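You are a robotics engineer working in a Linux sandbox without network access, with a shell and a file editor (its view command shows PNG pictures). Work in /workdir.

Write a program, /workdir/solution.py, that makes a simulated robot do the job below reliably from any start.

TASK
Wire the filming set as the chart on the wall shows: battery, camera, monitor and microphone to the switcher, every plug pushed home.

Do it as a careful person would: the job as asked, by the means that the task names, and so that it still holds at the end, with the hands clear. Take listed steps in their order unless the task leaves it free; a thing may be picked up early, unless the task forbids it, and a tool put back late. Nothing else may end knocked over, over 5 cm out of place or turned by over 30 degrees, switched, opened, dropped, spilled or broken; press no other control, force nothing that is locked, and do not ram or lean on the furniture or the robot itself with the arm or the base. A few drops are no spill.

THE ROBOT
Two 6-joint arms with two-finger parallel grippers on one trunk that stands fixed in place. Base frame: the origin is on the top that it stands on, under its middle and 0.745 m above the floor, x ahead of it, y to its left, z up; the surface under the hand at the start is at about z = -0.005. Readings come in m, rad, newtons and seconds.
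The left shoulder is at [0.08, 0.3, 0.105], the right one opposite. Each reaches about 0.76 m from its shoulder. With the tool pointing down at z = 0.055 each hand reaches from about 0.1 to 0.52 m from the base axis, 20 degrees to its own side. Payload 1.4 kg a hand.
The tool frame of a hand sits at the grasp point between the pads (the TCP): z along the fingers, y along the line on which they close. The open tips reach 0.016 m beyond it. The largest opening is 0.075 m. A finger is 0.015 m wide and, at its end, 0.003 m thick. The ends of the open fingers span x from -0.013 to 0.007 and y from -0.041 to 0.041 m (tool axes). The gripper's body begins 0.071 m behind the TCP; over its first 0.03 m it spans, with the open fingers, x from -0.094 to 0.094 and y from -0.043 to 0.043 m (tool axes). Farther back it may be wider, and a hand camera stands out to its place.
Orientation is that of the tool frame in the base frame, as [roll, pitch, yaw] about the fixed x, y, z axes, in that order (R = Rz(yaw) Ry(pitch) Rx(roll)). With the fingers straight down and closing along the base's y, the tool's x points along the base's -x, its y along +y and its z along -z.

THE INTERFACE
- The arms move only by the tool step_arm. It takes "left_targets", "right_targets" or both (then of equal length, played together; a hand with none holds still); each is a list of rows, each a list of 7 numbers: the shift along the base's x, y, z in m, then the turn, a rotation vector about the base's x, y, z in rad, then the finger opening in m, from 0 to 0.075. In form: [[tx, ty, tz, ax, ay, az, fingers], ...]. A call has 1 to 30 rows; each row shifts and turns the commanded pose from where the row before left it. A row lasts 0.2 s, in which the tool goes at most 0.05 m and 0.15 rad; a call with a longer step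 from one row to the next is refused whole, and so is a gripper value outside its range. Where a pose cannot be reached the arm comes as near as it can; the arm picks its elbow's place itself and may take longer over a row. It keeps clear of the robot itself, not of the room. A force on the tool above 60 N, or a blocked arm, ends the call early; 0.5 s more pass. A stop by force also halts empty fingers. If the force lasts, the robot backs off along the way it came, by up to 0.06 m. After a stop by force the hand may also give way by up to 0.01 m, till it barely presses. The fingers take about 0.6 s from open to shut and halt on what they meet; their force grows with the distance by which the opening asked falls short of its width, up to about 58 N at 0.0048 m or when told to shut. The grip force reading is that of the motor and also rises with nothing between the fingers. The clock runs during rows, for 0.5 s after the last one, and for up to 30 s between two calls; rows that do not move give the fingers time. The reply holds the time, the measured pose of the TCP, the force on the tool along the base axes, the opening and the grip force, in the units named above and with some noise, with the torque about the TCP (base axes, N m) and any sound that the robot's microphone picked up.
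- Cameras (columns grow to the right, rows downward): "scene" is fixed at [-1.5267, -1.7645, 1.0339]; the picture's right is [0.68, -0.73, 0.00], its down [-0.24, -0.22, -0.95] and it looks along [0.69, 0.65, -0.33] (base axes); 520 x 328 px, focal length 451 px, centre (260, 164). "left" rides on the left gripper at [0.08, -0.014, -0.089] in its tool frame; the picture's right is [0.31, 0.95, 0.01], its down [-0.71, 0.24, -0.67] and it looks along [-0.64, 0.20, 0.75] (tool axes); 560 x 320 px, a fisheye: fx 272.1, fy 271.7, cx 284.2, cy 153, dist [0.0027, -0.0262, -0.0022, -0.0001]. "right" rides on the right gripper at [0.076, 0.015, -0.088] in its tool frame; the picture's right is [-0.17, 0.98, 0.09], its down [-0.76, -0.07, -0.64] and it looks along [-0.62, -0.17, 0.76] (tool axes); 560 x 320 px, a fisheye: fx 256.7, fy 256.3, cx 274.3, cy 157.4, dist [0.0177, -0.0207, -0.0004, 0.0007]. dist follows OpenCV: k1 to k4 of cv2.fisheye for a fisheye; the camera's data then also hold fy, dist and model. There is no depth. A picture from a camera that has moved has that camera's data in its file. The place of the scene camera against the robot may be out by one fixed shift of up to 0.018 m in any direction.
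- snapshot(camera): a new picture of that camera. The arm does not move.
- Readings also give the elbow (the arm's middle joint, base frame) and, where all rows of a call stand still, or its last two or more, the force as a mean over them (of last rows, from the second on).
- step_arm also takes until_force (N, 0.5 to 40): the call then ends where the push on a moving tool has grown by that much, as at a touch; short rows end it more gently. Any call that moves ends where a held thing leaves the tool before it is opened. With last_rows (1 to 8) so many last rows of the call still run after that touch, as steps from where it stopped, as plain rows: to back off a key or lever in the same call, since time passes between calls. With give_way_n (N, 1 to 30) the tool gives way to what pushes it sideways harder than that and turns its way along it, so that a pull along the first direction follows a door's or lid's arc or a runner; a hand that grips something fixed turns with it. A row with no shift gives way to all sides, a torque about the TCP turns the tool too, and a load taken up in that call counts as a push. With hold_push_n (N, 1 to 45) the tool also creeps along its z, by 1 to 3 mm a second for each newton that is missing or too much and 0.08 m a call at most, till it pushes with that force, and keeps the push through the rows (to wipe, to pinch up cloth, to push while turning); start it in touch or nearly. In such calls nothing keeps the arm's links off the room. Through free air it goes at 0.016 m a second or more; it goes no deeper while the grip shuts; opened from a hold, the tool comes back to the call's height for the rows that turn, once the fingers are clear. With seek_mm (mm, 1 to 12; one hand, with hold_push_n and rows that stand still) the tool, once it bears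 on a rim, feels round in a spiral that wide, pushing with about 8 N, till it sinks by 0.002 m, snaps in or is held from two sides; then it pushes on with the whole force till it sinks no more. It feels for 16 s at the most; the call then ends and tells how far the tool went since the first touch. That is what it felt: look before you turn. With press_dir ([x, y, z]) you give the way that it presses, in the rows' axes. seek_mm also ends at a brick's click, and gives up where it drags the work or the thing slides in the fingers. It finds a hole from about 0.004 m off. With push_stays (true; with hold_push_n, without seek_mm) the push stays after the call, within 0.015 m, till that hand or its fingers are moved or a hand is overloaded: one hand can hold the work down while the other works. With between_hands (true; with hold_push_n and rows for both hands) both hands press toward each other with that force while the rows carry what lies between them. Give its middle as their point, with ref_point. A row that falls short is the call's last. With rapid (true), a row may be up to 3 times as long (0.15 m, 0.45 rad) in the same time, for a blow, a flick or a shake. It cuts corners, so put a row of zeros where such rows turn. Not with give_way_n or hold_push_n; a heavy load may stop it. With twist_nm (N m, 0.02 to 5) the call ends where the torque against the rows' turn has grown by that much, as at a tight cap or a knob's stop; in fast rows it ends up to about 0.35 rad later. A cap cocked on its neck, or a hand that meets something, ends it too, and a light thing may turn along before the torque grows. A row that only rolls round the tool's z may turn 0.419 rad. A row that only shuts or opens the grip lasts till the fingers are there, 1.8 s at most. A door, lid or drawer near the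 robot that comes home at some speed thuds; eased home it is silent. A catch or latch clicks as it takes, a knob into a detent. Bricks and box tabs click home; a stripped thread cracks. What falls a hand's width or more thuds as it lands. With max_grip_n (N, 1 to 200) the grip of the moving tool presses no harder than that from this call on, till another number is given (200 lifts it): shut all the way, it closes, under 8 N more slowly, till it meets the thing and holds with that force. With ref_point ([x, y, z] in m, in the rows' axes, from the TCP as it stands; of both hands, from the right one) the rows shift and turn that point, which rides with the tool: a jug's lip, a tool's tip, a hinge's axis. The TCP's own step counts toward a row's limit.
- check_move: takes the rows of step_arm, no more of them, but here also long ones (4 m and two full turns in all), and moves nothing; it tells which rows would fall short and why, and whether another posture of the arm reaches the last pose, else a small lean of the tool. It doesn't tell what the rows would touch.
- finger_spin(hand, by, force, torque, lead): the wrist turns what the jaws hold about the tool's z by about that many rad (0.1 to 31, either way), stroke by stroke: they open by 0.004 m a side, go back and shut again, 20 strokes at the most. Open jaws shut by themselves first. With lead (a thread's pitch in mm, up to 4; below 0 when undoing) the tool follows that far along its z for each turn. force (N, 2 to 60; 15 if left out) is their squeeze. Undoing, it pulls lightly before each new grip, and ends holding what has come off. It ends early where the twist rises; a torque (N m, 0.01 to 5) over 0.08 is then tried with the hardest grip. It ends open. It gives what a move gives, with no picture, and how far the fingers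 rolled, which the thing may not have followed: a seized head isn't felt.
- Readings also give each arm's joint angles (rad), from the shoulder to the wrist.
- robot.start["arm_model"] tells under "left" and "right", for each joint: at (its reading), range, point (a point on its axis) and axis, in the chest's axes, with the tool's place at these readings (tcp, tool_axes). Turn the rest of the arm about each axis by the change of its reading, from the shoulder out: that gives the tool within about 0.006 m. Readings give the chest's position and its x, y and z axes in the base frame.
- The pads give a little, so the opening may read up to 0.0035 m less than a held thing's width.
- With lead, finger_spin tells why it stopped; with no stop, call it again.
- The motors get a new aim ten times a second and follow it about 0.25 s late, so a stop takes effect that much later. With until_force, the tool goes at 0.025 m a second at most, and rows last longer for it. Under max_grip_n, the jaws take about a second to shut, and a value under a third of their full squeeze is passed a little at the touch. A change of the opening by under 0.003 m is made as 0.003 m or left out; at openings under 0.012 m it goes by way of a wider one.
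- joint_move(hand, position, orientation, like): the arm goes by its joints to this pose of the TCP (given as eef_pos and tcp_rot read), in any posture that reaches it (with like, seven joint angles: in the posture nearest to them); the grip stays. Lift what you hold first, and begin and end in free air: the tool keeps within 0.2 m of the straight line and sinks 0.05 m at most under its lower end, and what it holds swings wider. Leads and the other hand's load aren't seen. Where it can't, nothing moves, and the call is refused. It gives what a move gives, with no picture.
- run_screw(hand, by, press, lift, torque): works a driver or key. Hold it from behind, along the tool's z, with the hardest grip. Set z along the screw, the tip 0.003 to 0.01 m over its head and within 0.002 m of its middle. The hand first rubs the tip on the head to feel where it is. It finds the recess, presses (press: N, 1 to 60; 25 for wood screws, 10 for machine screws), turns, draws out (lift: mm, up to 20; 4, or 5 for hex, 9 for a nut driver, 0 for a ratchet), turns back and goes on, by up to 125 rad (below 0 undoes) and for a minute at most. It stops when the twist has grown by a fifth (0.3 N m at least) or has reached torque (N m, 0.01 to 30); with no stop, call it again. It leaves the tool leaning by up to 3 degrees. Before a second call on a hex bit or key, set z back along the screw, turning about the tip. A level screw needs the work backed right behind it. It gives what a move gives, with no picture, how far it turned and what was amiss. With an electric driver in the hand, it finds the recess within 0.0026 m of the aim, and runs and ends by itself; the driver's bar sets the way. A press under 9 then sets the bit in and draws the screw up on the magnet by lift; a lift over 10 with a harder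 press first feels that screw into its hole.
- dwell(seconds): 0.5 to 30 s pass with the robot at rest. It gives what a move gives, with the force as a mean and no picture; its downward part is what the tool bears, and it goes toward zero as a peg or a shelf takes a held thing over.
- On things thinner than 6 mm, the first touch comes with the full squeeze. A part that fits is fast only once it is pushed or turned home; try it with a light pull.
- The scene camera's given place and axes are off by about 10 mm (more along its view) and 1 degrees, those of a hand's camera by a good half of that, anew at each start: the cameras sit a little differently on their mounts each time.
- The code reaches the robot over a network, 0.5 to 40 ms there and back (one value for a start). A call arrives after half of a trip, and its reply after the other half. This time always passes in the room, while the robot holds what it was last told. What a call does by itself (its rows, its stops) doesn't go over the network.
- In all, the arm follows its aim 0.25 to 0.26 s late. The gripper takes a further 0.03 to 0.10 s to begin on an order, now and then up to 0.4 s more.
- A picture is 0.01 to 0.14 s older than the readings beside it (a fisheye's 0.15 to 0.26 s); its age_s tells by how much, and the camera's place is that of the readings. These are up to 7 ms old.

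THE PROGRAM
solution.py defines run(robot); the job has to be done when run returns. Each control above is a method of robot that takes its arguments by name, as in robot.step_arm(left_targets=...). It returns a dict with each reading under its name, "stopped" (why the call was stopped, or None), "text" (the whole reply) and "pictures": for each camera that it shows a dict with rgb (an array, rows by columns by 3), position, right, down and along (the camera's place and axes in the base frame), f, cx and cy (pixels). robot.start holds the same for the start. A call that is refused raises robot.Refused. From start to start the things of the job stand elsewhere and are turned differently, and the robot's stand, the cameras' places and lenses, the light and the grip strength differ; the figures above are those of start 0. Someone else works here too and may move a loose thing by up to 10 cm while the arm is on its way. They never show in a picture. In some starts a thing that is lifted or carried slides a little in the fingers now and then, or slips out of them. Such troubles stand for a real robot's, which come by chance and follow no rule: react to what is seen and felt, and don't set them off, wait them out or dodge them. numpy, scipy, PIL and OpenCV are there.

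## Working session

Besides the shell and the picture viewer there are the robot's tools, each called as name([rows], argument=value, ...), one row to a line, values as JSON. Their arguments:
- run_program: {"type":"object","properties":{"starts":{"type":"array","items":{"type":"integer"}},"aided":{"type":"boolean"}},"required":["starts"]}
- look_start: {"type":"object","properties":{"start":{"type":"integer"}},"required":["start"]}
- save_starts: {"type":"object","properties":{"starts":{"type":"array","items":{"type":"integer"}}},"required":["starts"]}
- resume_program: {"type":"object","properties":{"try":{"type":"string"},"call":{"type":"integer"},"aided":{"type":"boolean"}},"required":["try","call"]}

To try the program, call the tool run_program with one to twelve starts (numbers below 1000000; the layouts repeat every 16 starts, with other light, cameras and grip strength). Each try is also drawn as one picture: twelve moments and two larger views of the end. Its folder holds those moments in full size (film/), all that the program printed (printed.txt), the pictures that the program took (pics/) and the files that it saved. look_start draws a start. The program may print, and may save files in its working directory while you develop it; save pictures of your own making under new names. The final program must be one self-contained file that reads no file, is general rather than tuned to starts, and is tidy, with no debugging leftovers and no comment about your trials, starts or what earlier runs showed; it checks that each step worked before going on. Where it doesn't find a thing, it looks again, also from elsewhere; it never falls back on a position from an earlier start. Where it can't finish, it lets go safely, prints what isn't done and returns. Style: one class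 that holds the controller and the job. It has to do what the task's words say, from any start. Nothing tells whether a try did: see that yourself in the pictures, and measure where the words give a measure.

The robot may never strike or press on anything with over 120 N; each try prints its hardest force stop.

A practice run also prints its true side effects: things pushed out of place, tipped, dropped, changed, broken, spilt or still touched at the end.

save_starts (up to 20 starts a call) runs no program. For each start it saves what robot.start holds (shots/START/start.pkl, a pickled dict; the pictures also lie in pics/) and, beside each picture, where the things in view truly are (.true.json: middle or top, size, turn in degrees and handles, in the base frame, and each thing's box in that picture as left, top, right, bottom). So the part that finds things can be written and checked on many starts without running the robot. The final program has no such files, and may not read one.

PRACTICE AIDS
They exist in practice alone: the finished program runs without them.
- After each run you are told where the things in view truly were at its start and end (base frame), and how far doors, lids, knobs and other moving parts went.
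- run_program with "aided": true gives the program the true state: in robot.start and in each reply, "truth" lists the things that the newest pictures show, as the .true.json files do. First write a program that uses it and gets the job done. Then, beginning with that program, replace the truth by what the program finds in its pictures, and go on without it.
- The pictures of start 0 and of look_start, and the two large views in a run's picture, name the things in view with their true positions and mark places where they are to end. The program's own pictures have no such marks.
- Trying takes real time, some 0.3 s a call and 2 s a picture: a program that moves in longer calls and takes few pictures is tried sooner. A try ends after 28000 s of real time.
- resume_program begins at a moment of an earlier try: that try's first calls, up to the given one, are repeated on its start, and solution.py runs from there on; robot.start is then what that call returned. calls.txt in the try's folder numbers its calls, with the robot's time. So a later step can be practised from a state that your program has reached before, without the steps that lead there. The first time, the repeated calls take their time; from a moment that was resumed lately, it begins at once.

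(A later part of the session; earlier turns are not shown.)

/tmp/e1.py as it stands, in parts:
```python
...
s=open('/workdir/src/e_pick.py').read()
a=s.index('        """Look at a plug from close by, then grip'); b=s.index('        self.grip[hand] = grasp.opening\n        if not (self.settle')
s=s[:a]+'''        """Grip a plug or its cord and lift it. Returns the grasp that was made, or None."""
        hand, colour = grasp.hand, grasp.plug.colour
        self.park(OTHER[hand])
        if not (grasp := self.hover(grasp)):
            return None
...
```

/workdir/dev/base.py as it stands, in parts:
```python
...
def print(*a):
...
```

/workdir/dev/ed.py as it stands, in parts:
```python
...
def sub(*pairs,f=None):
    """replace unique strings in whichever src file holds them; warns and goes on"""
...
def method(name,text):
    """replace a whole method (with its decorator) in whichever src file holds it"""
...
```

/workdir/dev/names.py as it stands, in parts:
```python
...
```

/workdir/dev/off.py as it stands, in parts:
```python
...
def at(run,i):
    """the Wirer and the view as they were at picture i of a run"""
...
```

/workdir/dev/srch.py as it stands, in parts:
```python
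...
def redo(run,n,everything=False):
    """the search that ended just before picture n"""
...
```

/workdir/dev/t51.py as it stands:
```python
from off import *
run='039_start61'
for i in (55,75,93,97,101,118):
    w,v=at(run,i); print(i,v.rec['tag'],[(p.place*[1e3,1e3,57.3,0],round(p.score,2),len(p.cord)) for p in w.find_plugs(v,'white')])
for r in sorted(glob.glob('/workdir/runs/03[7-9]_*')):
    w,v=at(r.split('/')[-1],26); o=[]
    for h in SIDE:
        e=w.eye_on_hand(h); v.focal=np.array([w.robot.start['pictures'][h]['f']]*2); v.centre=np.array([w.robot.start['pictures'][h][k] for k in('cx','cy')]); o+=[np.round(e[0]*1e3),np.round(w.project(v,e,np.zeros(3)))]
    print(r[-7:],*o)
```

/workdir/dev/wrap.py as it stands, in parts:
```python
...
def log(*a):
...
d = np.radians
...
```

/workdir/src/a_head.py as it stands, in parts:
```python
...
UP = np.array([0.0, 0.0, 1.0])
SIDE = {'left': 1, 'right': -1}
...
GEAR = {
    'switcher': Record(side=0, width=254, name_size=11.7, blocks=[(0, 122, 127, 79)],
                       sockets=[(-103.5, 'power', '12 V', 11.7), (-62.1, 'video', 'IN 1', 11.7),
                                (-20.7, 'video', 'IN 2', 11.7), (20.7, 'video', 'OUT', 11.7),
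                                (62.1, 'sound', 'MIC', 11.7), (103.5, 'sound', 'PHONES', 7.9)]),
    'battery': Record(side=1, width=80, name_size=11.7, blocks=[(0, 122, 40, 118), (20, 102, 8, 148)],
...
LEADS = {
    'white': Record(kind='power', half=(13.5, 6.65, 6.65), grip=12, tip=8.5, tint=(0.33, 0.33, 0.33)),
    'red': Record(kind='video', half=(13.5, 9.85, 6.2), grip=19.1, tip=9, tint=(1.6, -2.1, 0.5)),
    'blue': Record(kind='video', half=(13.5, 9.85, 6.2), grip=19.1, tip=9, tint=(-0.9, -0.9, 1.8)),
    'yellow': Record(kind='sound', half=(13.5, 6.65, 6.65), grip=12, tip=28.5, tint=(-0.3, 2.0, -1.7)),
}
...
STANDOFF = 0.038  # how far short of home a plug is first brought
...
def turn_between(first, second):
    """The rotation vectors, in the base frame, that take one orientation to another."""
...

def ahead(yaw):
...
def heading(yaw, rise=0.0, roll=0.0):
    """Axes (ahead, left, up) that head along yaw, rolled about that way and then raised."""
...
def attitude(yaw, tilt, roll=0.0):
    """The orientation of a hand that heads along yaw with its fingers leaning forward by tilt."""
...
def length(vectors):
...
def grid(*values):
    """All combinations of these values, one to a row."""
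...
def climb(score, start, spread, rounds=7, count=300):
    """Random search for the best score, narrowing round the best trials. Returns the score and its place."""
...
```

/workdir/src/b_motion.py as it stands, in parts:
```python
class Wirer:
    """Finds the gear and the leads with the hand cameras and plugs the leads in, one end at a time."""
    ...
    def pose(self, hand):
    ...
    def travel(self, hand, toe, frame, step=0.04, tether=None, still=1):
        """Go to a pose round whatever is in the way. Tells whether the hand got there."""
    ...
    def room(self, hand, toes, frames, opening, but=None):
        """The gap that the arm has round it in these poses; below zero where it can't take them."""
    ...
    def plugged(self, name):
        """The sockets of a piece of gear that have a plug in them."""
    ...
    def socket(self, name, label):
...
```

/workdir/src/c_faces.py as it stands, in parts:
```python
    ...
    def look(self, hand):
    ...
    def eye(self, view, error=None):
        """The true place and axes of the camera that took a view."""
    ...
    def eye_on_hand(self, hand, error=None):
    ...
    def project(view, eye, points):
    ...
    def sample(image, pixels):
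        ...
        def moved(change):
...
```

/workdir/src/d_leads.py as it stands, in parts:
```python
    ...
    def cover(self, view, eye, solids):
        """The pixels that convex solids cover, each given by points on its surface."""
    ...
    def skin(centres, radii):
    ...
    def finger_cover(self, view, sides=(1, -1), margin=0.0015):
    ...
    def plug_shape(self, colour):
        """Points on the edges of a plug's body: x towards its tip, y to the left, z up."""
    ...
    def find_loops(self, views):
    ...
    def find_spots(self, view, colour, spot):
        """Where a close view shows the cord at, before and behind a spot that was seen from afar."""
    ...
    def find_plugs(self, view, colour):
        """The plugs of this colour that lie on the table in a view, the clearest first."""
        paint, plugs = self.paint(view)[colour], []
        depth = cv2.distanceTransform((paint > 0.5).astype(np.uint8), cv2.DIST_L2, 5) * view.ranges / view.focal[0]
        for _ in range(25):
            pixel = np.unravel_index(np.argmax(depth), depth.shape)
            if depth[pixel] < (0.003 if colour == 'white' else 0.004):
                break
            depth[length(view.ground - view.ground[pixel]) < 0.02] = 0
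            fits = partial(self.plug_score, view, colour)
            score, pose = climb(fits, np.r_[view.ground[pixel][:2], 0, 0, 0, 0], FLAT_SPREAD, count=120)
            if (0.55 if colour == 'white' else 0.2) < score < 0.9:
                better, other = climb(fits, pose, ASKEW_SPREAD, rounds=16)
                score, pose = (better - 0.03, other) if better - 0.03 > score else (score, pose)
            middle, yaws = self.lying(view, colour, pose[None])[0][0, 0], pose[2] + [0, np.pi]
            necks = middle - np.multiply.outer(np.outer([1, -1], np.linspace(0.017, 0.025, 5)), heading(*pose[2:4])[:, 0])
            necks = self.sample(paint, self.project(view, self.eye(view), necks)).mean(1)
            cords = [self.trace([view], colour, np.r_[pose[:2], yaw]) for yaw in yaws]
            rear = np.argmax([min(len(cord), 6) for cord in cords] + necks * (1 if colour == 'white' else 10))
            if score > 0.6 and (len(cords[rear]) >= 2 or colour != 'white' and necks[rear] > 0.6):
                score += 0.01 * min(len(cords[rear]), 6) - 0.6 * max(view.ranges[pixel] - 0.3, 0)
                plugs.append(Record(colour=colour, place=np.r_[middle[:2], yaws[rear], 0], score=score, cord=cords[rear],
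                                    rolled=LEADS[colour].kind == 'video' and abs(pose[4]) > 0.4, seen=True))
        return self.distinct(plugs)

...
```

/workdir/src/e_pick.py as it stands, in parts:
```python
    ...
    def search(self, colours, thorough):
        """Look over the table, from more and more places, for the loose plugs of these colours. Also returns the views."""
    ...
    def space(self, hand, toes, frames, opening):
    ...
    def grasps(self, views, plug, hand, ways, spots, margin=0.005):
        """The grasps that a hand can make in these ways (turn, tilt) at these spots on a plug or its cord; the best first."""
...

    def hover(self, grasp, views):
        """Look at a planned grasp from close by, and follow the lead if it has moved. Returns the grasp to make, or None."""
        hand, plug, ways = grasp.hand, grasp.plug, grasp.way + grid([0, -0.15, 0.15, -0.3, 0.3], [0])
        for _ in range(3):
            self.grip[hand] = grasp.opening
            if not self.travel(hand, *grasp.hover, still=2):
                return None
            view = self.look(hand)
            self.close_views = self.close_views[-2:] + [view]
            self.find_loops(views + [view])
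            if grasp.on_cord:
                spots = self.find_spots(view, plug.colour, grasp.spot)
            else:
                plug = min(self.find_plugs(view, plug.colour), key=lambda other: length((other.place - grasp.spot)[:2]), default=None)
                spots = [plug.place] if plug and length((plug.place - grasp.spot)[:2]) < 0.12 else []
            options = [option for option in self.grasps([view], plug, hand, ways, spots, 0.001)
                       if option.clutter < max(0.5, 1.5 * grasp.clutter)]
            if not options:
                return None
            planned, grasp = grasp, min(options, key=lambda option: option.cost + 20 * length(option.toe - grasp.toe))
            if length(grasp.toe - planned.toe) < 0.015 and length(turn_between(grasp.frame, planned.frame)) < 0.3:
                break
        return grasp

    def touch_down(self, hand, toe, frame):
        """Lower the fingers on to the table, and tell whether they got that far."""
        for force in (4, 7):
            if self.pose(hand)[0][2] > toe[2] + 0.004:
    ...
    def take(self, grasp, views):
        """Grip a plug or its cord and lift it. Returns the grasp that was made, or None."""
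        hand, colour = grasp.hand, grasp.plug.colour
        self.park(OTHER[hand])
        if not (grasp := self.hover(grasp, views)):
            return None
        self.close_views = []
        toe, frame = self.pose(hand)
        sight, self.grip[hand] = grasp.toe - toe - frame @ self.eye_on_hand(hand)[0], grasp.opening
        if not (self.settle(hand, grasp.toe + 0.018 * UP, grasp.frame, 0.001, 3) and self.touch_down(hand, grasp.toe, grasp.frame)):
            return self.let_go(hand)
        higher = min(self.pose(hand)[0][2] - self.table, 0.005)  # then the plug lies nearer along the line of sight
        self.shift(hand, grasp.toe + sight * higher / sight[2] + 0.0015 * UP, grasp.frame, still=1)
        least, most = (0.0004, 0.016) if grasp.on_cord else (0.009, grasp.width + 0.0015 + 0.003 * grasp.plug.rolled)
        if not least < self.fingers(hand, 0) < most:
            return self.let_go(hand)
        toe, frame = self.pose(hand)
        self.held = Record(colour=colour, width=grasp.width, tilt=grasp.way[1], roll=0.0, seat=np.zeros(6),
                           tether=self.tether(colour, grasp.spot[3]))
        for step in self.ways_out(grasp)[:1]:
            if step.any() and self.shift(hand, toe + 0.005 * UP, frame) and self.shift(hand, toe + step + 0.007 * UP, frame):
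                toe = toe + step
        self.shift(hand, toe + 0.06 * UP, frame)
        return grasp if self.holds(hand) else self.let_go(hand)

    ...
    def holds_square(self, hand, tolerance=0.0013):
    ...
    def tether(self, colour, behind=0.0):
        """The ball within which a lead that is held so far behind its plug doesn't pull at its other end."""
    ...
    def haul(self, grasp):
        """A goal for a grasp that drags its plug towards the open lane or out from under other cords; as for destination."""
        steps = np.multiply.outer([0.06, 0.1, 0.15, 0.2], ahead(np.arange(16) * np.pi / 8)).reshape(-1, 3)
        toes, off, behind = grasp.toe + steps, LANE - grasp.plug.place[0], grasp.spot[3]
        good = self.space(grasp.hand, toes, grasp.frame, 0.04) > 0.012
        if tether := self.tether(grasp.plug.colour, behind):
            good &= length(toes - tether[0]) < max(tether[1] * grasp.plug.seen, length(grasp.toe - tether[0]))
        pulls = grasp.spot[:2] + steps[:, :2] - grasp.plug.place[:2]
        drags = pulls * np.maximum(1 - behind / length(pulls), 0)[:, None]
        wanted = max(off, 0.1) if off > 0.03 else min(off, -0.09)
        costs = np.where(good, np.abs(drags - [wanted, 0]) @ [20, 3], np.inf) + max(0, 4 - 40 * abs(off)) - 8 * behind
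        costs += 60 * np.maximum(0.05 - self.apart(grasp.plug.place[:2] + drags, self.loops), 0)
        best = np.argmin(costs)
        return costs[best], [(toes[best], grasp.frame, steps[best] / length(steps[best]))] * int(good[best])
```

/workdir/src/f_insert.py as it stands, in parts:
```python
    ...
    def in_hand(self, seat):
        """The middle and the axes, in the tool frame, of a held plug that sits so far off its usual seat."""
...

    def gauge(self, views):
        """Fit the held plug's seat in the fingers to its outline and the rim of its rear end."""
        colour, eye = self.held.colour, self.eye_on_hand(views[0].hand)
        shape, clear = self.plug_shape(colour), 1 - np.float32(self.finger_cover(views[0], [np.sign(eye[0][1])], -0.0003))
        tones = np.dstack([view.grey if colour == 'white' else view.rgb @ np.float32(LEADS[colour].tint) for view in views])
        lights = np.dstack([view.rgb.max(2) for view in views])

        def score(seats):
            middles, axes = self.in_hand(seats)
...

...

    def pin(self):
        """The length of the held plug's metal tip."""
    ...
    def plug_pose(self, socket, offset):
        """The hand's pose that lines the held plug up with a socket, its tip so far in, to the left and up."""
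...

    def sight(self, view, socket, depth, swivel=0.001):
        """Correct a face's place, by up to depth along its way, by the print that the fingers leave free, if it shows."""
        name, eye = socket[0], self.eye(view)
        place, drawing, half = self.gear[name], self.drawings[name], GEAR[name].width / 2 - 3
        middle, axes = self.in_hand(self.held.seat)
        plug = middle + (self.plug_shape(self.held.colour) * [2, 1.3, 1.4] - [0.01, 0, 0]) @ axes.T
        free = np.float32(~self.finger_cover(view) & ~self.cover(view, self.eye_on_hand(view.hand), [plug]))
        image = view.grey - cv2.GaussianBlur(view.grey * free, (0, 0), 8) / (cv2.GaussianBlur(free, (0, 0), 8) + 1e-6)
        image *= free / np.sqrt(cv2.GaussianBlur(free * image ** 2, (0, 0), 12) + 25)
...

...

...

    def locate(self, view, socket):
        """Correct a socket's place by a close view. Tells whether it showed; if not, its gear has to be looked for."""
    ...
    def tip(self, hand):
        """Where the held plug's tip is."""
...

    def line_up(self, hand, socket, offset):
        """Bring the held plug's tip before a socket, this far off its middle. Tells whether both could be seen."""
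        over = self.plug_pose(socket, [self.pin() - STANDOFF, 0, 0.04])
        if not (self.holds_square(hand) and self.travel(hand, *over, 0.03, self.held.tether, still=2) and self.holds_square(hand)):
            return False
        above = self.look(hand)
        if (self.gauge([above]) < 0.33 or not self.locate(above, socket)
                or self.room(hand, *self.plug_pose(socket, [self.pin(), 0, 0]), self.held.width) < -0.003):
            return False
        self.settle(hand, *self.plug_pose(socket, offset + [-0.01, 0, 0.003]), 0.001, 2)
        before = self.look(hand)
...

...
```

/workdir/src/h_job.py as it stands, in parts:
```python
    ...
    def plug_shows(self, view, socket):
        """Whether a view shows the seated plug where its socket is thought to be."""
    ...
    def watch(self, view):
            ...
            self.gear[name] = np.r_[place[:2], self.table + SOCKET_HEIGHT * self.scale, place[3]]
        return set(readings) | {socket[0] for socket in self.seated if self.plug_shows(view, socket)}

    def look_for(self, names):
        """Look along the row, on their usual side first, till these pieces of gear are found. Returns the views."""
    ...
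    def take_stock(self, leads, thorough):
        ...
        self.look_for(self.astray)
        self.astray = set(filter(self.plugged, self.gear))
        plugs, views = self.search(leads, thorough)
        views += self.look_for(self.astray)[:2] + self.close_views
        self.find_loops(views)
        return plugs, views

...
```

View /workdir/view/a.png

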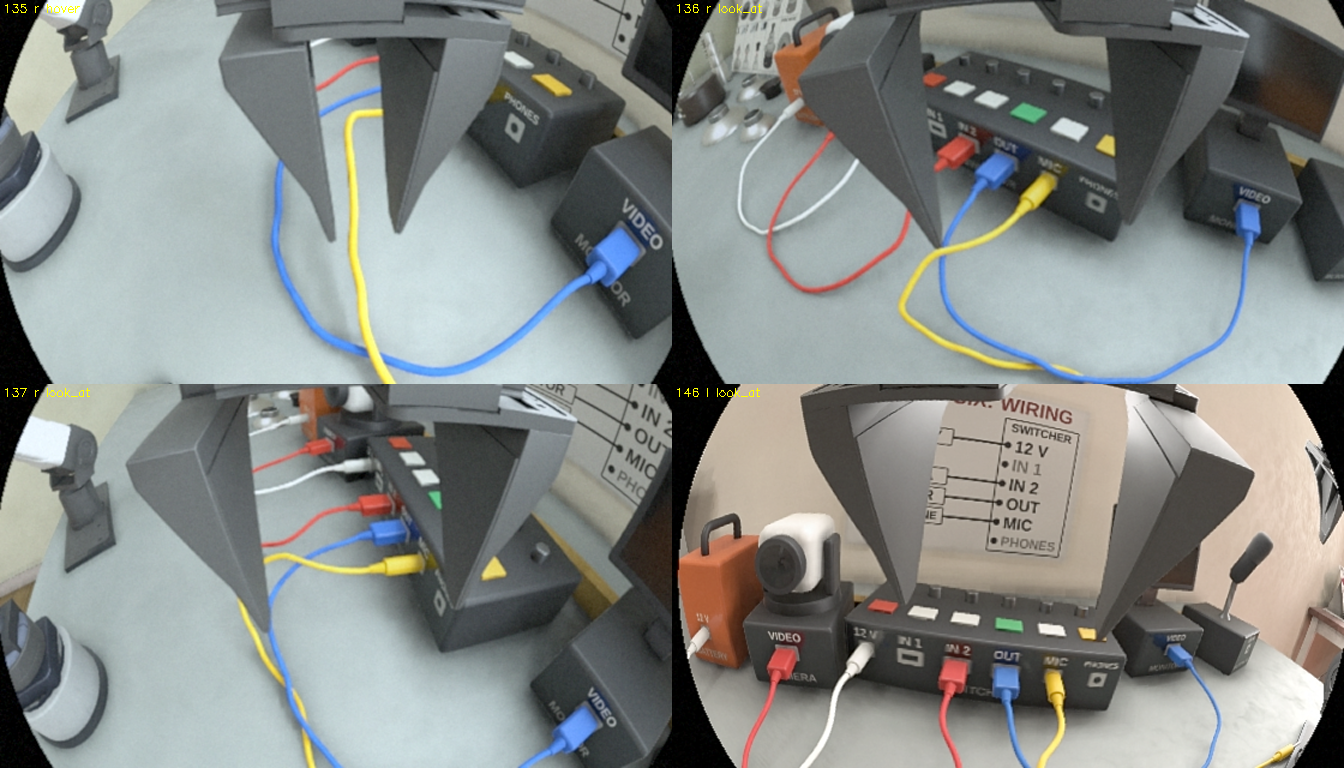

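```bash
cd /workdir/dev; cat > e24.py <<'E'
from ed import *
sub('''    def sight(self, view, socket, depth, swivel=0.001):
        """Correct a face's place, by up to depth along its way, by the print that the fingers leave free, if it shows."""
''','''    def lead_cover(self, view):
        """The pixels that the held plug and its cord cover."""
        colour, eye, (middle, axes) = self.held.colour, self.eye_on_hand(view.hand), self.in_hand(self.held.seat)
        ways = np.arange(0.02, 0.07, 0.008)[:, None]

        def cords(bends):
            return middle + (ways * [-1, 0, 0] + np.hstack([ways - 0.014, (ways - 0.014) ** 2]) @ bends.reshape(-1, 2, 3)) @ axes.T

        def score(bends):
            return self.sample(paint, self.project(view, eye, cords(bends))).mean(1)

        tone = cv2.blur(view.grey if colour == 'white' else view.rgb @ np.float32(LEADS[colour].tint), (7, 7))
        paint = tone - 0.7 * self.sample(tone, self.project(view, eye, cords(np.zeros(6))))[0, 0]
        cord = cords(climb(score, np.zeros(6), np.array([0, 0.3, 0.1, 0, 15, 5]))[1])[0]
        solids = [self.skin(cord[i:i + 2], np.full(2, 0.0035)) for i in range(len(cord) - 1)]
        return self.cover(view, eye, solids + [middle + (self.plug_shape(colour) * [2, 1.3, 1.4] - [0.01, 0, 0]) @ axes.T])

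    def sight(self, view, socket, depth, swivel=0.001):
        """Correct a face's place, by up to depth along its way, by the print that the hand leaves free, if it shows."""
''','''        middle, axes = self.in_hand(self.held.seat)
        plug = middle + (self.plug_shape(self.held.colour) * [2, 1.3, 1.4] - [0.01, 0, 0]) @ axes.T
        free = np.float32(~self.finger_cover(view) & ~self.cover(view, self.eye_on_hand(view.hand), [plug]))
''','''        free = np.float32(~self.finger_cover(view) & ~self.lead_cover(view))
''')
E
python e24.py; cat > t52.py <<'E'
from off import *
import random
L=[]
for f in sorted(glob.glob('/workdir/runs/03[7-9]_*/log.txt')):
    import re
    for m in re.finditer(r'#(\d+) q0',open(f).read()): L.append((f.split('/')[-2],int(m[1])))
random.seed(1); random.shuffle(L); L=[('039_start61',56),('039_start61',63),('038_start54',132)]+L; out=[]
for run,i in L:
    w,v=at(run,i)
    if w.held.colour!='white' and len(out)<9: continue
    w.gauge([v]); m=w.lead_cover(v); im=v.rgb.copy(); e=m^(cv2.erode(np.uint8(m),np.ones((3,3)))>0); im[e]=[255,0,255]; out.append(im[40:,120:440])
    if len(out)==12: break
cv2.imwrite('/workdir/view/a.png',np.vstack([np.hstack(out[i:i+4]) for i in (0,4,8)])[...,::-1])
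E
OMP_NUM_THREADS=1 python t52.py
```

```text
[ WARN:0@8.385] global loadsave.cpp:1063 imwrite_ Unsupported depth image for selected encoder is fallbacked to CV_8U.
```

View /workdir/view/a.png

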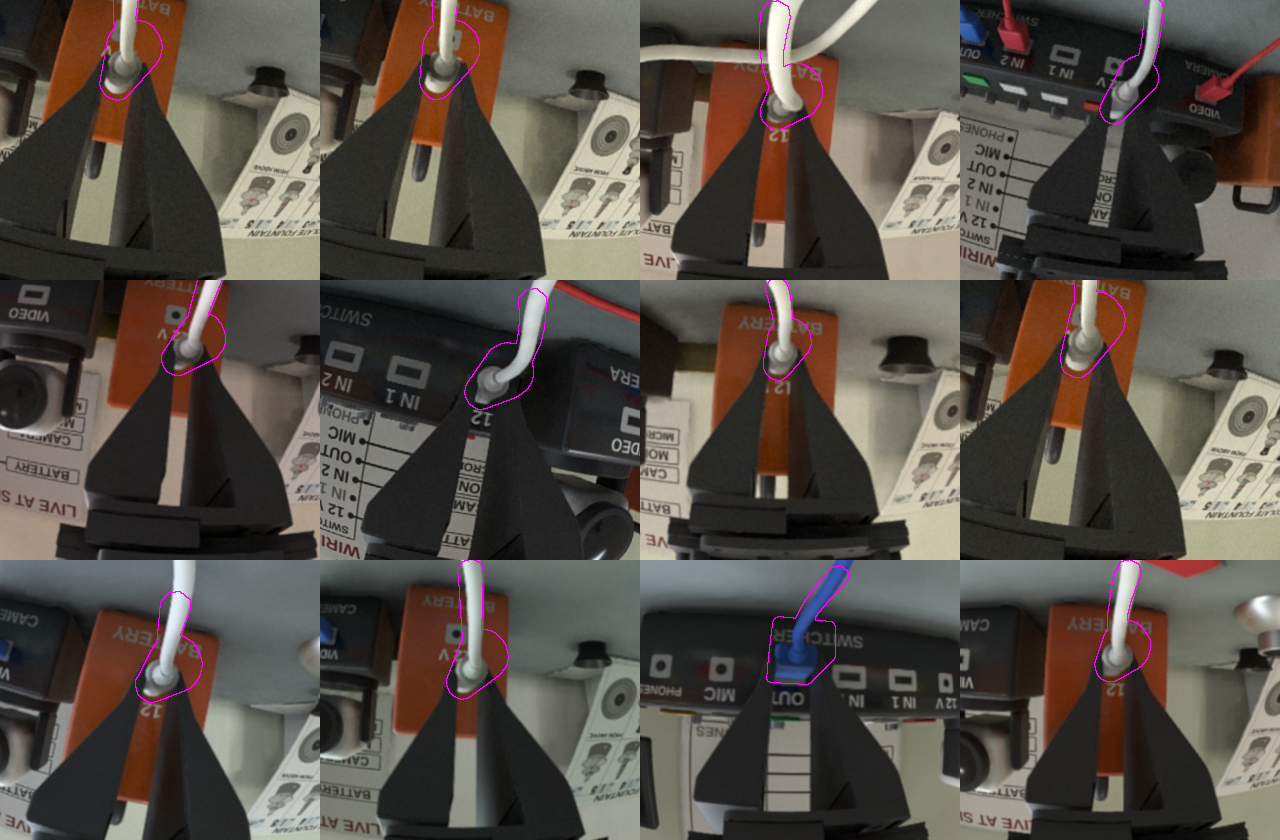

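```bash
cd /workdir/dev; cat > e25.py <<'E'
from ed import *
method('lead_cover','''    def lead_cover(self, view):
        """The pixels that the held plug and its drooping cord cover, to whichever side the cord bends."""
        eye, (middle, axes), way = self.eye_on_hand(view.hand), self.in_hand(self.held.seat), np.arange(0, 0.05, 0.006)
        bends = grid(np.arange(-0.8, 0.81, 0.05), np.arange(-20, 21)) @ [way, way ** 2]
        cords = middle + np.stack(np.broadcast_arrays(-0.014 - way, bends, -10 * way ** 2), -1) @ axes.T
        cord = cords[np.argmax(self.sample(cv2.blur(self.held_tone(view), (11, 11)), self.project(view, eye, cords)).sum(1))]
        solids = [self.skin(cord[i:i + 2], np.full(2, 0.004)) for i in range(len(cord) - 1)]
        return self.cover(view, eye, solids + [middle + self.plug_shape(self.held.colour) * [1.2, 1.3, 1.4] @ axes.T])
''')
sub('''    def gauge(self, views):
''','''    def held_tone(self, view):
        return view.grey if self.held.colour == 'white' else view.rgb @ np.float32(LEADS[self.held.colour].tint)

    def gauge(self, views):
''','''np.dstack([view.grey if colour == 'white' else view.rgb @ np.float32(LEADS[colour].tint) for view in views])''','''np.dstack([self.held_tone(view) for view in views])''')
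E
python e25.py; OMP_NUM_THREADS=1 python t52.py 2>/dev/null; cat > t53.py <<'E'
from off import *
import re
from multiprocessing import Pool
def truth(w,v):
    so=w.target; T=v.rec['truth']; g=[t for t in T if t['name']==so[0]]; P=[t for t in T if t['name']==w.held.colour+' plug']
    if not g or not P: return None
    t=g[0]; a=d(t['yaw']+90); k=max(t['size'])/{'switcher':.254,'battery':.148,'camera':.146,'monitor':.194,'microphone':.21}[so[0]]
    G=np.r_[(np.array(t['centre'])-ahead(a)*t['size'][1]/2)[:2],t['foot_top_z'][0]+0.0407*k]; u=next(s[0] for s in GEAR[so[0]].sockets if s[2]==so[1]); S=G+ahead(a-np.pi/2)*u*k/1e3
    t=min(P,key=lambda t:length(np.array(t['centre'])[:2]-w.pose(v.hand)[0][:2])); y=d(t['yaw']+90)
    if np.cos(y-a)<0: return None
    return (np.array(t['centre'])+heading(y,d(t['tilt']-90))[:,0]*t['size'][2]/2-S)@heading(a)
def old(self,view):
    middle,axes=self.in_hand(self.held.seat)
    return self.cover(view,self.eye_on_hand(view.hand),[middle+(self.plug_shape(self.held.colour)*[2,1.3,1.4]-[0.01,0,0])@axes.T])
def one(a):
    run,i=a; w,v=at(run,i); t=truth(w,v); so=w.target; g=w.gear[so[0]].copy(); o=[]
    if t is None: return
    first=at(run,i-1)[1].rec['tag']!='line_up'
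    if first: w.gauge([v])
    Q=[]; c0=climb
    def c(*a,**k): r=c0(*a,**k); Q.append(r[0]); return r
    globals()['climb']=c
    for f in (old,Wirer.lead_cover):
        w.lead_cover=partial(f,w); w.gear[so[0]]=g.copy(); w.sight(v,so,.006 if first else .002); o+=[Q[-1],*(1e3*((w.tip(v.hand)-w.socket(*so))@heading(g[3])-t))]
    globals()['climb']=c0
    return (w.held.colour if w.held.colour in('white','yellow') else 'video',so[0]=='switcher',first),o,a
L=[(f.split('/')[-2],int(m[1])) for f in sorted(glob.glob('/workdir/runs/03[7-9]_*/log.txt')) for m in re.finditer(r'#(\d+) q0',open(f).read())]
R={}
for r in Pool(2).map(one,L):
    if r: R.setdefault(r[0],[]).append(r[1])
for k,x in sorted(R.items()):
    x=np.array(x); print(k,len(x),*['| q %.2f %.2f err %s %s'%(x[:,j].min(),np.median(x[:,j]),np.round(np.median(x[:,j+1:j+4],0),1),np.round(np.percentile(abs(x[:,j+2:j+4]),90,0),1)) for j in (0,4)])
E
OMP_NUM_THREADS=1 timeout 570 python t53.py
```

```text
multiprocessing.pool.RemoteTraceback: 
"""
Traceback (most recent call last):
  File "/workdir/dev/t53.py", line 24, in one
    w.lead_cover=partial(f,w); w.gear[so[0]]=g.copy(); w.sight(v,so,.006 if first else .002); o+=[Q[-1],*(1e3*((w.tip(v.hand)-w.socket(*so))@heading(g[3])-t))]
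                                                                                                  ~^^^^
IndexError: list index out of range
"""

The above exception was the direct cause of the following exception:

Traceback (most recent call last):
  File "/workdir/dev/t53.py", line 29, in <module>
    for r in Pool(2).map(one,L):
             ~~~~~~~~~~~^^^^^^^
IndexError: list index out of range
```

View /workdir/view/a.png

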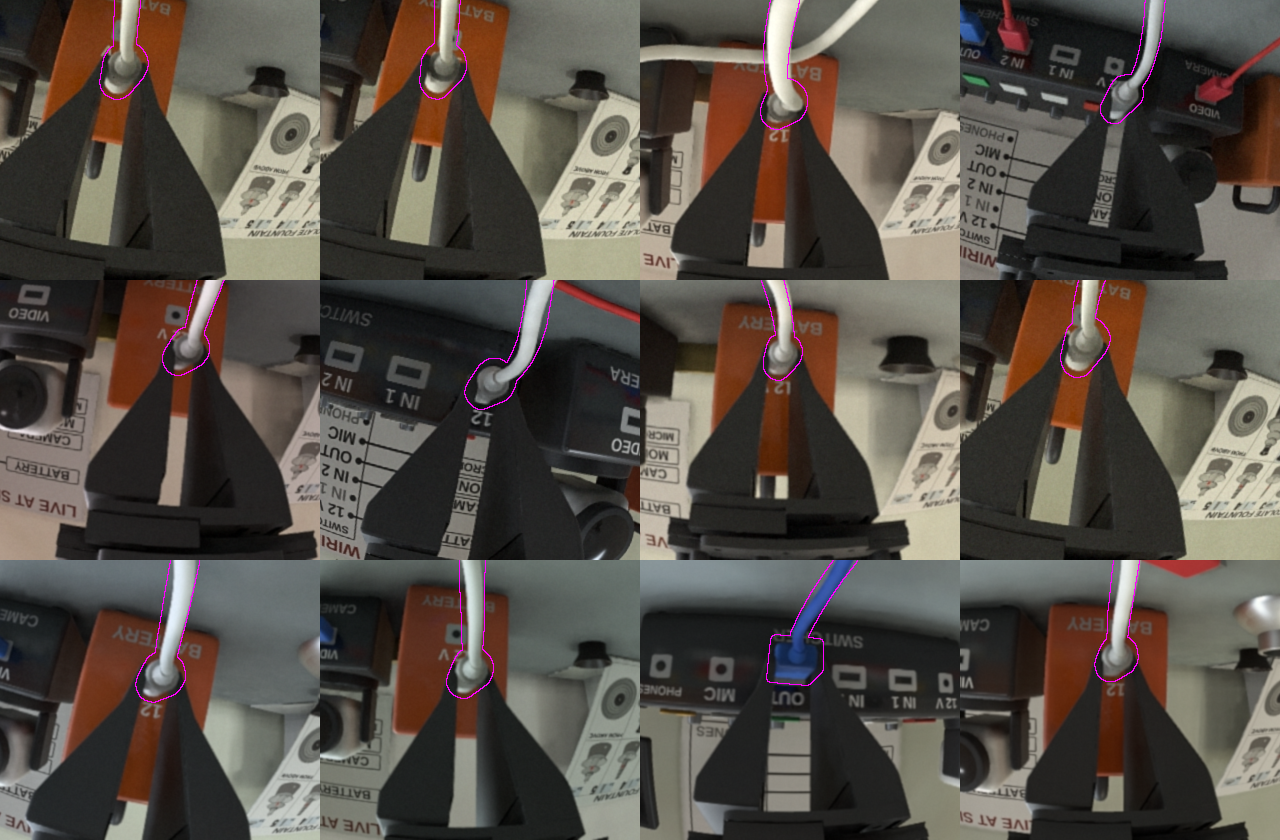

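```bash
cd /workdir/dev; sed -i "s/globals()\['climb'\]=/off.climb=/; s/^import re/import re,off/" t53.py; OMP_NUM_THREADS=1 timeout 570 python t53.py 2>&1 | tail -14
```

```text
('video', False, False) 49 | q 0.28 0.33 err [ 0.4 -0.4 -0.1] [1.5 0.8] | q 0.33 0.37 err [ 0.6 -0.4 -0.1] [1.5 0.8]
('video', False, True) 50 | q 0.24 0.49 err [ 1.  -0.2  0.3] [1.7 1.2] | q 0.38 0.56 err [ 0.9 -0.3  0.2] [1.7 1.2]
('video', True, False) 50 | q 0.48 0.67 err [ 0.3 -0.  -0.2] [1.3 1. ] | q 0.48 0.67 err [ 0.4 -0.  -0.1] [1.3 0.9]
('video', True, True) 51 | q 0.43 0.67 err [ 1.6 -0.1 -0. ] [1.6 1.2] | q 0.55 0.77 err [ 1.5 -0.1 -0. ] [1.6 1.2]
('white', False, False) 22 | q 0.23 0.26 err [-0.4 -0.1 -0.2] [1. 1.] | q 0.31 0.35 err [-0.5 -0.  -0.1] [1.  0.9]
('white', False, True) 31 | q 0.15 0.32 err [ 0.8 -0.1  0.4] [1.8 1.1] | q 0.27 0.43 err [ 0.5 -0.2  0.3] [1.1 1. ]
('white', True, False) 24 | q 0.54 0.63 err [-1.5 -0.4 -0.2] [1.1 1. ] | q 0.53 0.63 err [-1.5 -0.3 -0.2] [1.1 1. ]
('white', True, True) 25 | q 0.41 0.67 err [-2.2 -0.3 -0.2] [1.  1.1] | q 0.52 0.72 err [-2.2 -0.3 -0.1] [0.9 1.2]
('yellow', False, False) 20 | q 0.17 0.28 err [ 2.9 -0.5  0.2] [1.3 1.1] | q 0.19 0.30 err [ 2.7 -0.5  0.2] [1.3 1.1]
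('yellow', False, True) 20 | q 0.33 0.48 err [ 2.  -0.2  0.1] [1.1 0.8] | q 0.44 0.58 err [ 1.7 -0.2  0.3] [1.  0.7]
('yellow', True, False) 22 | q 0.41 0.51 err [ 0.2 -0.2  0.3] [1.1 1.2] | q 0.41 0.52 err [ 0.2 -0.2  0.3] [1.1 1.2]
('yellow', True, True) 22 | q 0.55 0.63 err [ 1.5 -0.4  0.2] [1.5 1.1] | q 0.58 0.66 err [ 1.6 -0.5  0.1] [1.5 1.1]
```

```bash
cd /workdir/dev; cat > e26.py <<'E'
from ed import *
sub('''        over = self.plug_pose(socket, [self.pin() - STANDOFF, 0, 0.04])
        if not (self.holds_square(hand) and self.travel(hand, *over, 0.03, self.held.tether, still=2) and self.holds_square(hand)):
            return False
        above = self.look(hand)
        if (self.gauge([above]) < 0.33 or not self.locate(above, socket)
                or self.room(hand, *self.plug_pose(socket, [self.pin(), 0, 0]), self.held.width) < -0.003):
            return False
''','''        above = self.look_over(hand, socket)
        if not above or self.room(hand, *self.plug_pose(socket, [self.pin(), 0, 0]), self.held.width) < -0.003:
            return False
''','''    def line_up(self, hand, socket, offset):
''','''    def look_over(self, hand, socket):
        """Hold the plug above a socket, if need be to one side. Returns a view that shows both, or None."""
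        for aside in (0, 0.025, -0.025):
            over = self.plug_pose(socket, [self.pin() - STANDOFF, aside, 0.04])
            if self.holds_square(hand) and self.travel(hand, *over, 0.03, self.held.tether, still=2) and self.holds_square(hand):
                view = self.look(hand)
                if self.gauge([view]) > 0.33 and self.locate(view, socket):
                    return view
        return None

    def line_up(self, hand, socket, offset):
''','''            if score > 0.6 and (len(cords[rear]) >= 2 or colour != 'white' and necks[rear] > 0.6):
''','''            plain = colour != 'white' or score > 0.75 and view.ranges[pixel] < 0.22
            if score > 0.6 and (len(cords[rear]) >= 2 or plain and necks[rear] > 0.6):
''','''        good = self.space(grasp.hand, toes, grasp.frame, 0.04) > 0.012
        if tether := self.tether(grasp.plug.colour, behind):
            good &= length(toes - tether[0]) < max(tether[1] * grasp.plug.seen, length(grasp.toe - tether[0]))
        pulls = grasp.spot[:2] + steps[:, :2] - grasp.plug.place[:2]
''','''        pulls = grasp.spot[:2] + steps[:, :2] - grasp.plug.place[:2]
        good = (self.space(grasp.hand, toes, grasp.frame, 0.04) > 0.012) & (length(pulls) > length(pulls - steps[:, :2]) + 0.025)
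        if tether := self.tether(grasp.plug.colour, behind + 0.025):
            span = grasp.toe - 0.025 * ahead(grasp.spot[2]) - tether[0]  # the stiff cord leaves the fingers straight
            good &= length(span + steps) < max(tether[1] * grasp.plug.seen, length(span))
''','''        return set(readings) | {socket[0] for socket in self.seated if self.plug_shows(view, socket)}
''','''        return {*readings, *(name for name, _ in self.seated if all(self.plug_shows(view, socket) for socket in self.plugged(name)))}
''','''        self.astray = set(filter(self.plugged, self.gear))
        plugs, views = self.search(leads, thorough)
        views += self.look_for(self.astray)[:2] + self.close_views
''','''        self.astray, places = set(filter(self.plugged, self.gear)), dict(self.gear)
        plugs, views = self.search(leads, thorough)
        views += self.look_for(self.astray)[:2] + self.close_views
        if any(length((self.gear[name] - place) * [1, 1, 0, 0.1]) > 0.02 for name, place in places.items()):
            plugs, views = self.search(leads, thorough)
''','''sight * higher / sight[2] + 0.0015 * UP,''','''sight * higher / sight[2] + 0.0015 * UP * (not grasp.on_cord),''')
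E
python e26.py; sed -i '/^for r in sorted/,$d' t51.py; python t51.py; cat t45.py; OMP_NUM_THREADS=1 python t45.py "[('039_start57',106),('039_start57',113),('039_start57',124),('039_start57',135)]" 2>&1 | cut -c1-200
```

```text
55 hover [(array([272.81, 359.84,  81.51,   0.  ]), np.float64(0.88), 2)]
75 hover [(array([273.52, 368.45,  85.91,   0.  ]), np.float64(0.88), 1), (array([ 337.  ,  423.83, -117.43,    0.  ]), np.float64(0.8), 0)]
93 hover [(array([272.19, 385.89,  68.  ,   0.  ]), np.float64(0.89), 1), (array([330.16, 417.46, 223.31,   0.  ]), np.float64(0.81), 0)]
97 hover [(array([273.25, 388.03, 791.34,   0.  ]), np.float64(0.89), 1), (array([327.6 , 414.24, 226.5 ,   0.  ]), np.float64(0.81), 0)]
101 hover [(array([272.51, 387.27,  70.67,   0.  ]), np.float64(0.93), 1)]
118 hover [(array([271.67, 391.51,  61.97,   0.  ]), np.float64(0.92), 1)]
from srch import *
def plan(run,n,top=3,hover=False):
    w,P,V,leads=redo(run,n); t=time.time(); w.find_loops(V); C=[]; D=[]
    for c in leads:
        for l in leads[c]:
            db=w.drawback(V,P,c,l); D+=['%s%s%.0f'%(c[0],l[0][0][:2],db)]*bool(db)
            for x in w.choices(V,P[c],l): x.cost+=db; C.append(x)
    C=sorted({(c.plug.colour,c.kind,c.socket,c.on_cord):c for c in sorted(C,key=lambda c:-c.cost)}.values(),key=lambda c:c.cost)
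    f=lambda c:'%s %s %s %s[%d %d %d %d]w%d%s%s c%.1f'%(c.plug.colour[0],c.kind,c.socket[0][:3] if c.socket[0]!='switcher' else c.socket[1],c.hand[0],*c.spot*[1e3,1e3,57.3,100.1],np.degrees(c.way[0]),''.join('>%d,%d'%tuple(g[0][:2]*1e3) for g in c.goals),(lambda o:' B%.0f'%(1e3*length(o[0]))*bool(o[0].any()) if len(o) else ' NOWAY')(w.ways_out(c)),c.cost)
    old=re.search(r'#%d t\d+ (.*) cost'%n,open(f'/workdir/runs/{run}/log.txt').read()); old=re.sub(r"way |[(')]|switcher|<[^>]*> *",'',old.group(1)) if old else ''
    print(run.replace('_start',':'),n,*D,'|',' | '.join(f(c) for c in C[:top]),'|| was',old,flush=True); return w,P,V,C
if __name__=='__main__':
    from t35 import runs
    for x in eval(sys.argv[1]): plan(*x)
039:57 106 | y haul mic l[153 -201 260 20]w0>246,-154 c6.1 || was left yellow [153 -201] cord20 haul [247 -155]
039:57 113 | y haul mic l[157 -180 -101 22]w0>259,-172 c6.0 || was right yellow [227 -113] cord32 haul [248 -170]
039:57 124 |  || was left yellow [202 -205] cord26 haul [248 -155]
039:57 135 |  || was right yellow [213 -195] cord26 haul [212 -47]
```

```bash
cd /workdir/dev; cat > e27.py <<'E'
from ed import *
sub('''            plain = colour != 'white' or score > 0.75 and view.ranges[pixel] < 0.22
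            if score > 0.6 and (len(cords[rear]) >= 2 or plain and necks[rear] > 0.6):
''','''            if score > 0.6 and len(cords[rear]) + (necks[rear] > 0.6) * (1 if colour == 'white' else 2) >= 2:
''')
method('hover','''    def hover(self, grasp, views):
        """Look at a planned grasp from close by, and follow the lead if it has moved. Returns the grasp to make, or None."""
        hand, ways = grasp.hand, grasp.way + grid([0, -0.15, 0.15, -0.3, 0.3], [0])
        for attempt in range(3):
            self.grip[hand], plug = grasp.opening, grasp.plug
            if not self.travel(hand, *grasp.hover, still=2):
                return None
            view = self.look(hand)
            self.close_views = self.close_views[-2:] + [view]
            self.find_loops(views + [view])
            if grasp.on_cord:
                spots = self.find_spots(view, plug.colour, grasp.spot)
            else:
                plug = min(self.find_plugs(view, plug.colour), key=lambda other: length((other.place - grasp.spot)[:2]), default=None)
                spots = [plug.place] if plug and length((plug.place - grasp.spot)[:2]) < 0.12 else []
            if not len(spots) and not attempt:
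                grasp.hover = grasp.hover[0] - 0.04 * self.eye(view)[1][:, 2], grasp.hover[1]
                continue
            options = [option for option in self.grasps([view], plug, hand, ways, spots, 0.001)
                       if option.clutter < max(0.5, 1.5 * grasp.clutter)]
            if not options:
                return None
            planned, grasp = grasp, min(options, key=lambda option: option.cost + 20 * length(option.toe - grasp.toe))
            if length(grasp.toe - planned.toe) < 0.015 and length(turn_between(grasp.frame, planned.frame)) < 0.3:
                break
        return grasp
''')
E
python e27.py; python t51.py; cat > t54.py <<'E'
from srch import *
w,P,V,leads=redo('039_start57',124); w.find_loops(V); p=P['yellow'][0]; print(p.place,p.cord[1::4]*[1e3,1e3,57.3,100]); print(w.tether('yellow'))
ways=grid([0,np.pi],[0.05,.55])
for hand in SIDE:
    for g in w.grasps(V,p,hand,ways,[p.place,*p.cord[1::2]]): print(hand,g.spot*[1e3,1e3,57.3,100],g.way,round(g.cost,1),w.haul(g)[0])
for hand in SIDE:
  for s in [p.place,*p.cord[1::2]]:
    W=grid(np.radians([0,-20,20,180,160,200]),np.radians([-45,-30,-15,3,32,50])); r=w.room(hand,np.r_[s[:2],w.table]+0*W[:,:1],attitude(s[2]+W[:,0],W[:,1]),.02)
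    if r.max()>.003: print(hand,s*[1e3,1e3,57.3,100],[tuple(map(int,np.degrees(x).round())) for x in W[r>.003]])
E
python t54.py | cut -c1-220
```

```text
55 hover [(array([272.81, 359.84,  81.51,   0.  ]), np.float64(0.88), 2)]
75 hover [(array([273.52, 368.45,  85.91,   0.  ]), np.float64(0.88), 1)]
93 hover [(array([272.19, 385.89,  68.  ,   0.  ]), np.float64(0.89), 1)]
97 hover [(array([273.25, 388.03, 791.34,   0.  ]), np.float64(0.89), 1)]
101 hover [(array([272.51, 387.27,  70.67,   0.  ]), np.float64(0.93), 1), (array([340.49, 615.12, 137.42,   0.  ]), np.float64(0.63), 1)]
118 hover [(array([271.67, 391.51,  61.97,   0.  ]), np.float64(0.92), 1)]
[ 0.09 -0.44 -1.91  0.  ] [[ 101.64 -400.11 -109.52    4.  ]
 [ 119.46 -364.37 -121.52    8.  ]
 [ 140.92 -330.7  -117.52   12.  ]]
(array([ 0.31, -0.12,  0.03]), 0.375)
right [  87.63 -437.55 -109.52    0.  ] [(0, -45), (0, -30), (0, -15), (0, 3), (20, -45), (20, -30), (20, -15)]
```

```bash
cd /workdir/dev; cat > t55.py <<'E'
from off import *
w,_=at('039_start57',124)
def ok(hand,x,y,yaw,turn_,tilt,roll=0):
    Y=yaw+turn_; toe=np.array([x,y,w.table+.013*max(0,-np.sin(tilt))])-.0055*ahead(Y)
    return min(w.room(hand,toe,attitude(Y,tilt,roll),.03),w.room(hand,toe+.055*UP-.03*tilt*ahead(Y),attitude(Y,min(tilt,.6*tilt),roll),.03))>.005
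print('rows x, columns y=-0.50..0.0; o old, n negative 30, m negative 40')
for x in np.arange(.24,.05,-.02):
    row='%.2f '%x
    for yaw in d([-60,-90,-120,90]):
        for y in np.arange(-.5,0.01,.02):
            c='.'
            for ch,T in (('m',[-.66]),('n',[-.52]),('o',[.05,.55])):
                if any(ok(h,x,y,yaw,a,t) for h in SIDE for a in (0,np.pi) for t in T): c=ch
            row+=c
        row+='  '
    print(row)
E
OMP_NUM_THREADS=1 python t55.py
```

```text
rows x, columns y=-0.50..0.0; o old, n negative 30, m negative 40
0.24 o.....nooooooooooooooooooo  on.....ooooooooooooooooooo  nn.nm.mnoooooooooooooooooo  on.....ooooooooooooooooooo  
0.22 oooooooooooooooooooooooooo  oonmnnoooooooooooooooooooo  nnoooooooooooooooooooooooo  oonmnnoooooooooooooooooooo  
0.20 ooo...oooooooooooooooooooo  oooooooooooooooooooooooooo  ooooooooooooonnooooooooooo  oooooooooooooooooooooooooo  
0.18 oooooooooo...ooooooooooooo  oooooooo...n.ooooooooooooo  ooooooonnnnnnnnooooooooooo  oooooooo...n.ooooooooooooo  
0.16 ooonn.n.......oooooooooooo  oooonm........oooooooooooo  ooonnn.......moooooooooooo  oooonm........oooooooooooo  
0.14 oonnnnn........oo.oooooooo  oooonm.........ooooooooooo  ooon..........oooooooooooo  oooonm.........ooooooooooo  
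0.12 oonnn...........o.oooooooo  oooon...........oooooooooo  ooon............oooooooooo  oooon...........oooooooooo  
0.10 oonnn.............o.oooo.o  oonnn...........ooooooo...  ooon............oooooooooo  oonnn...........ooooooo...  
0.08 oonnm.............o.oo....  oonnn.....................  ooon............noooo.....  oonnn.....................  
0.06 oonn......................  onnnn.....................  ooonn...........noooo.....  onnnn.....................  
```

```bash
cd /workdir && ls && ls runs | tail -5 && cat dev/mk.sh && wc -l src/*.py
```

```text
dev
keep
pics
runs
shots
solution.py
src
start0
view
039_start57
039_start59
039_start60
039_start61
039_start62
#!/bin/bash
cd /workdir; if [ "$1" = final ]; then cat src/*.py > solution.py; else cat src/[a-y]_*.py dev/wrap.py $1 > solution.py; fi; python -m py_compile solution.py && wc -l solution.py; rm -rf __pycache__
python dev/names.py
   185 src/a_head.py
   277 src/b_motion.py
   250 src/c_faces.py
   240 src/d_leads.py
    42 src/d_wall.py
   268 src/e_pick.py
   238 src/f_insert.py
   102 src/g_gear.py
   239 src/h_job.py
     4 src/z_main.py
  1845 total
```

```bash
cd /workdir && dev/mk.sh && cp -r src keep/src039b && OMP_NUM_THREADS=1 timeout 500 python dev/mock.py 027_start6 60 8 2>&1 | tail -15 | cut -c1-200
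```

```text
1943 solution.py
   LF cam1
 search #45 w[341 -257]<-115>0.98 w[428 168]<60>0.89 r[250 -87]<-99>1.03 r[230 330]<114>1.02 b[366 -62]<-67>0.96 y[146 250]<126>0.96 y[152 -192]<-96>0
DO call 124 #45 t0 left blue [366 -62] <-67> way <0 37>  ('monitor', 'VIDEO') cost 12.8
  take True [-0.1 0.1 -12.2] shut[19.2] <0 37>[29]
    #46 q0.30 #47 q0.30 #48 q0.30
  ==> -
 search #59 w[338 -262]<-110>0.98 w[431 172]<72>0.93 r[230 330]<114>1.02 r[248 -94]<-95>1.00 b[461 36]<-7>0.15 y[147 251]<120>0.96 y[153 -187]<-96>0.9
DO call 164 #59 t0 left blue [363 54] <-19> way <0 32> cord10? haul [155 57]<-180> cost 6.6
mock took 111 s
```

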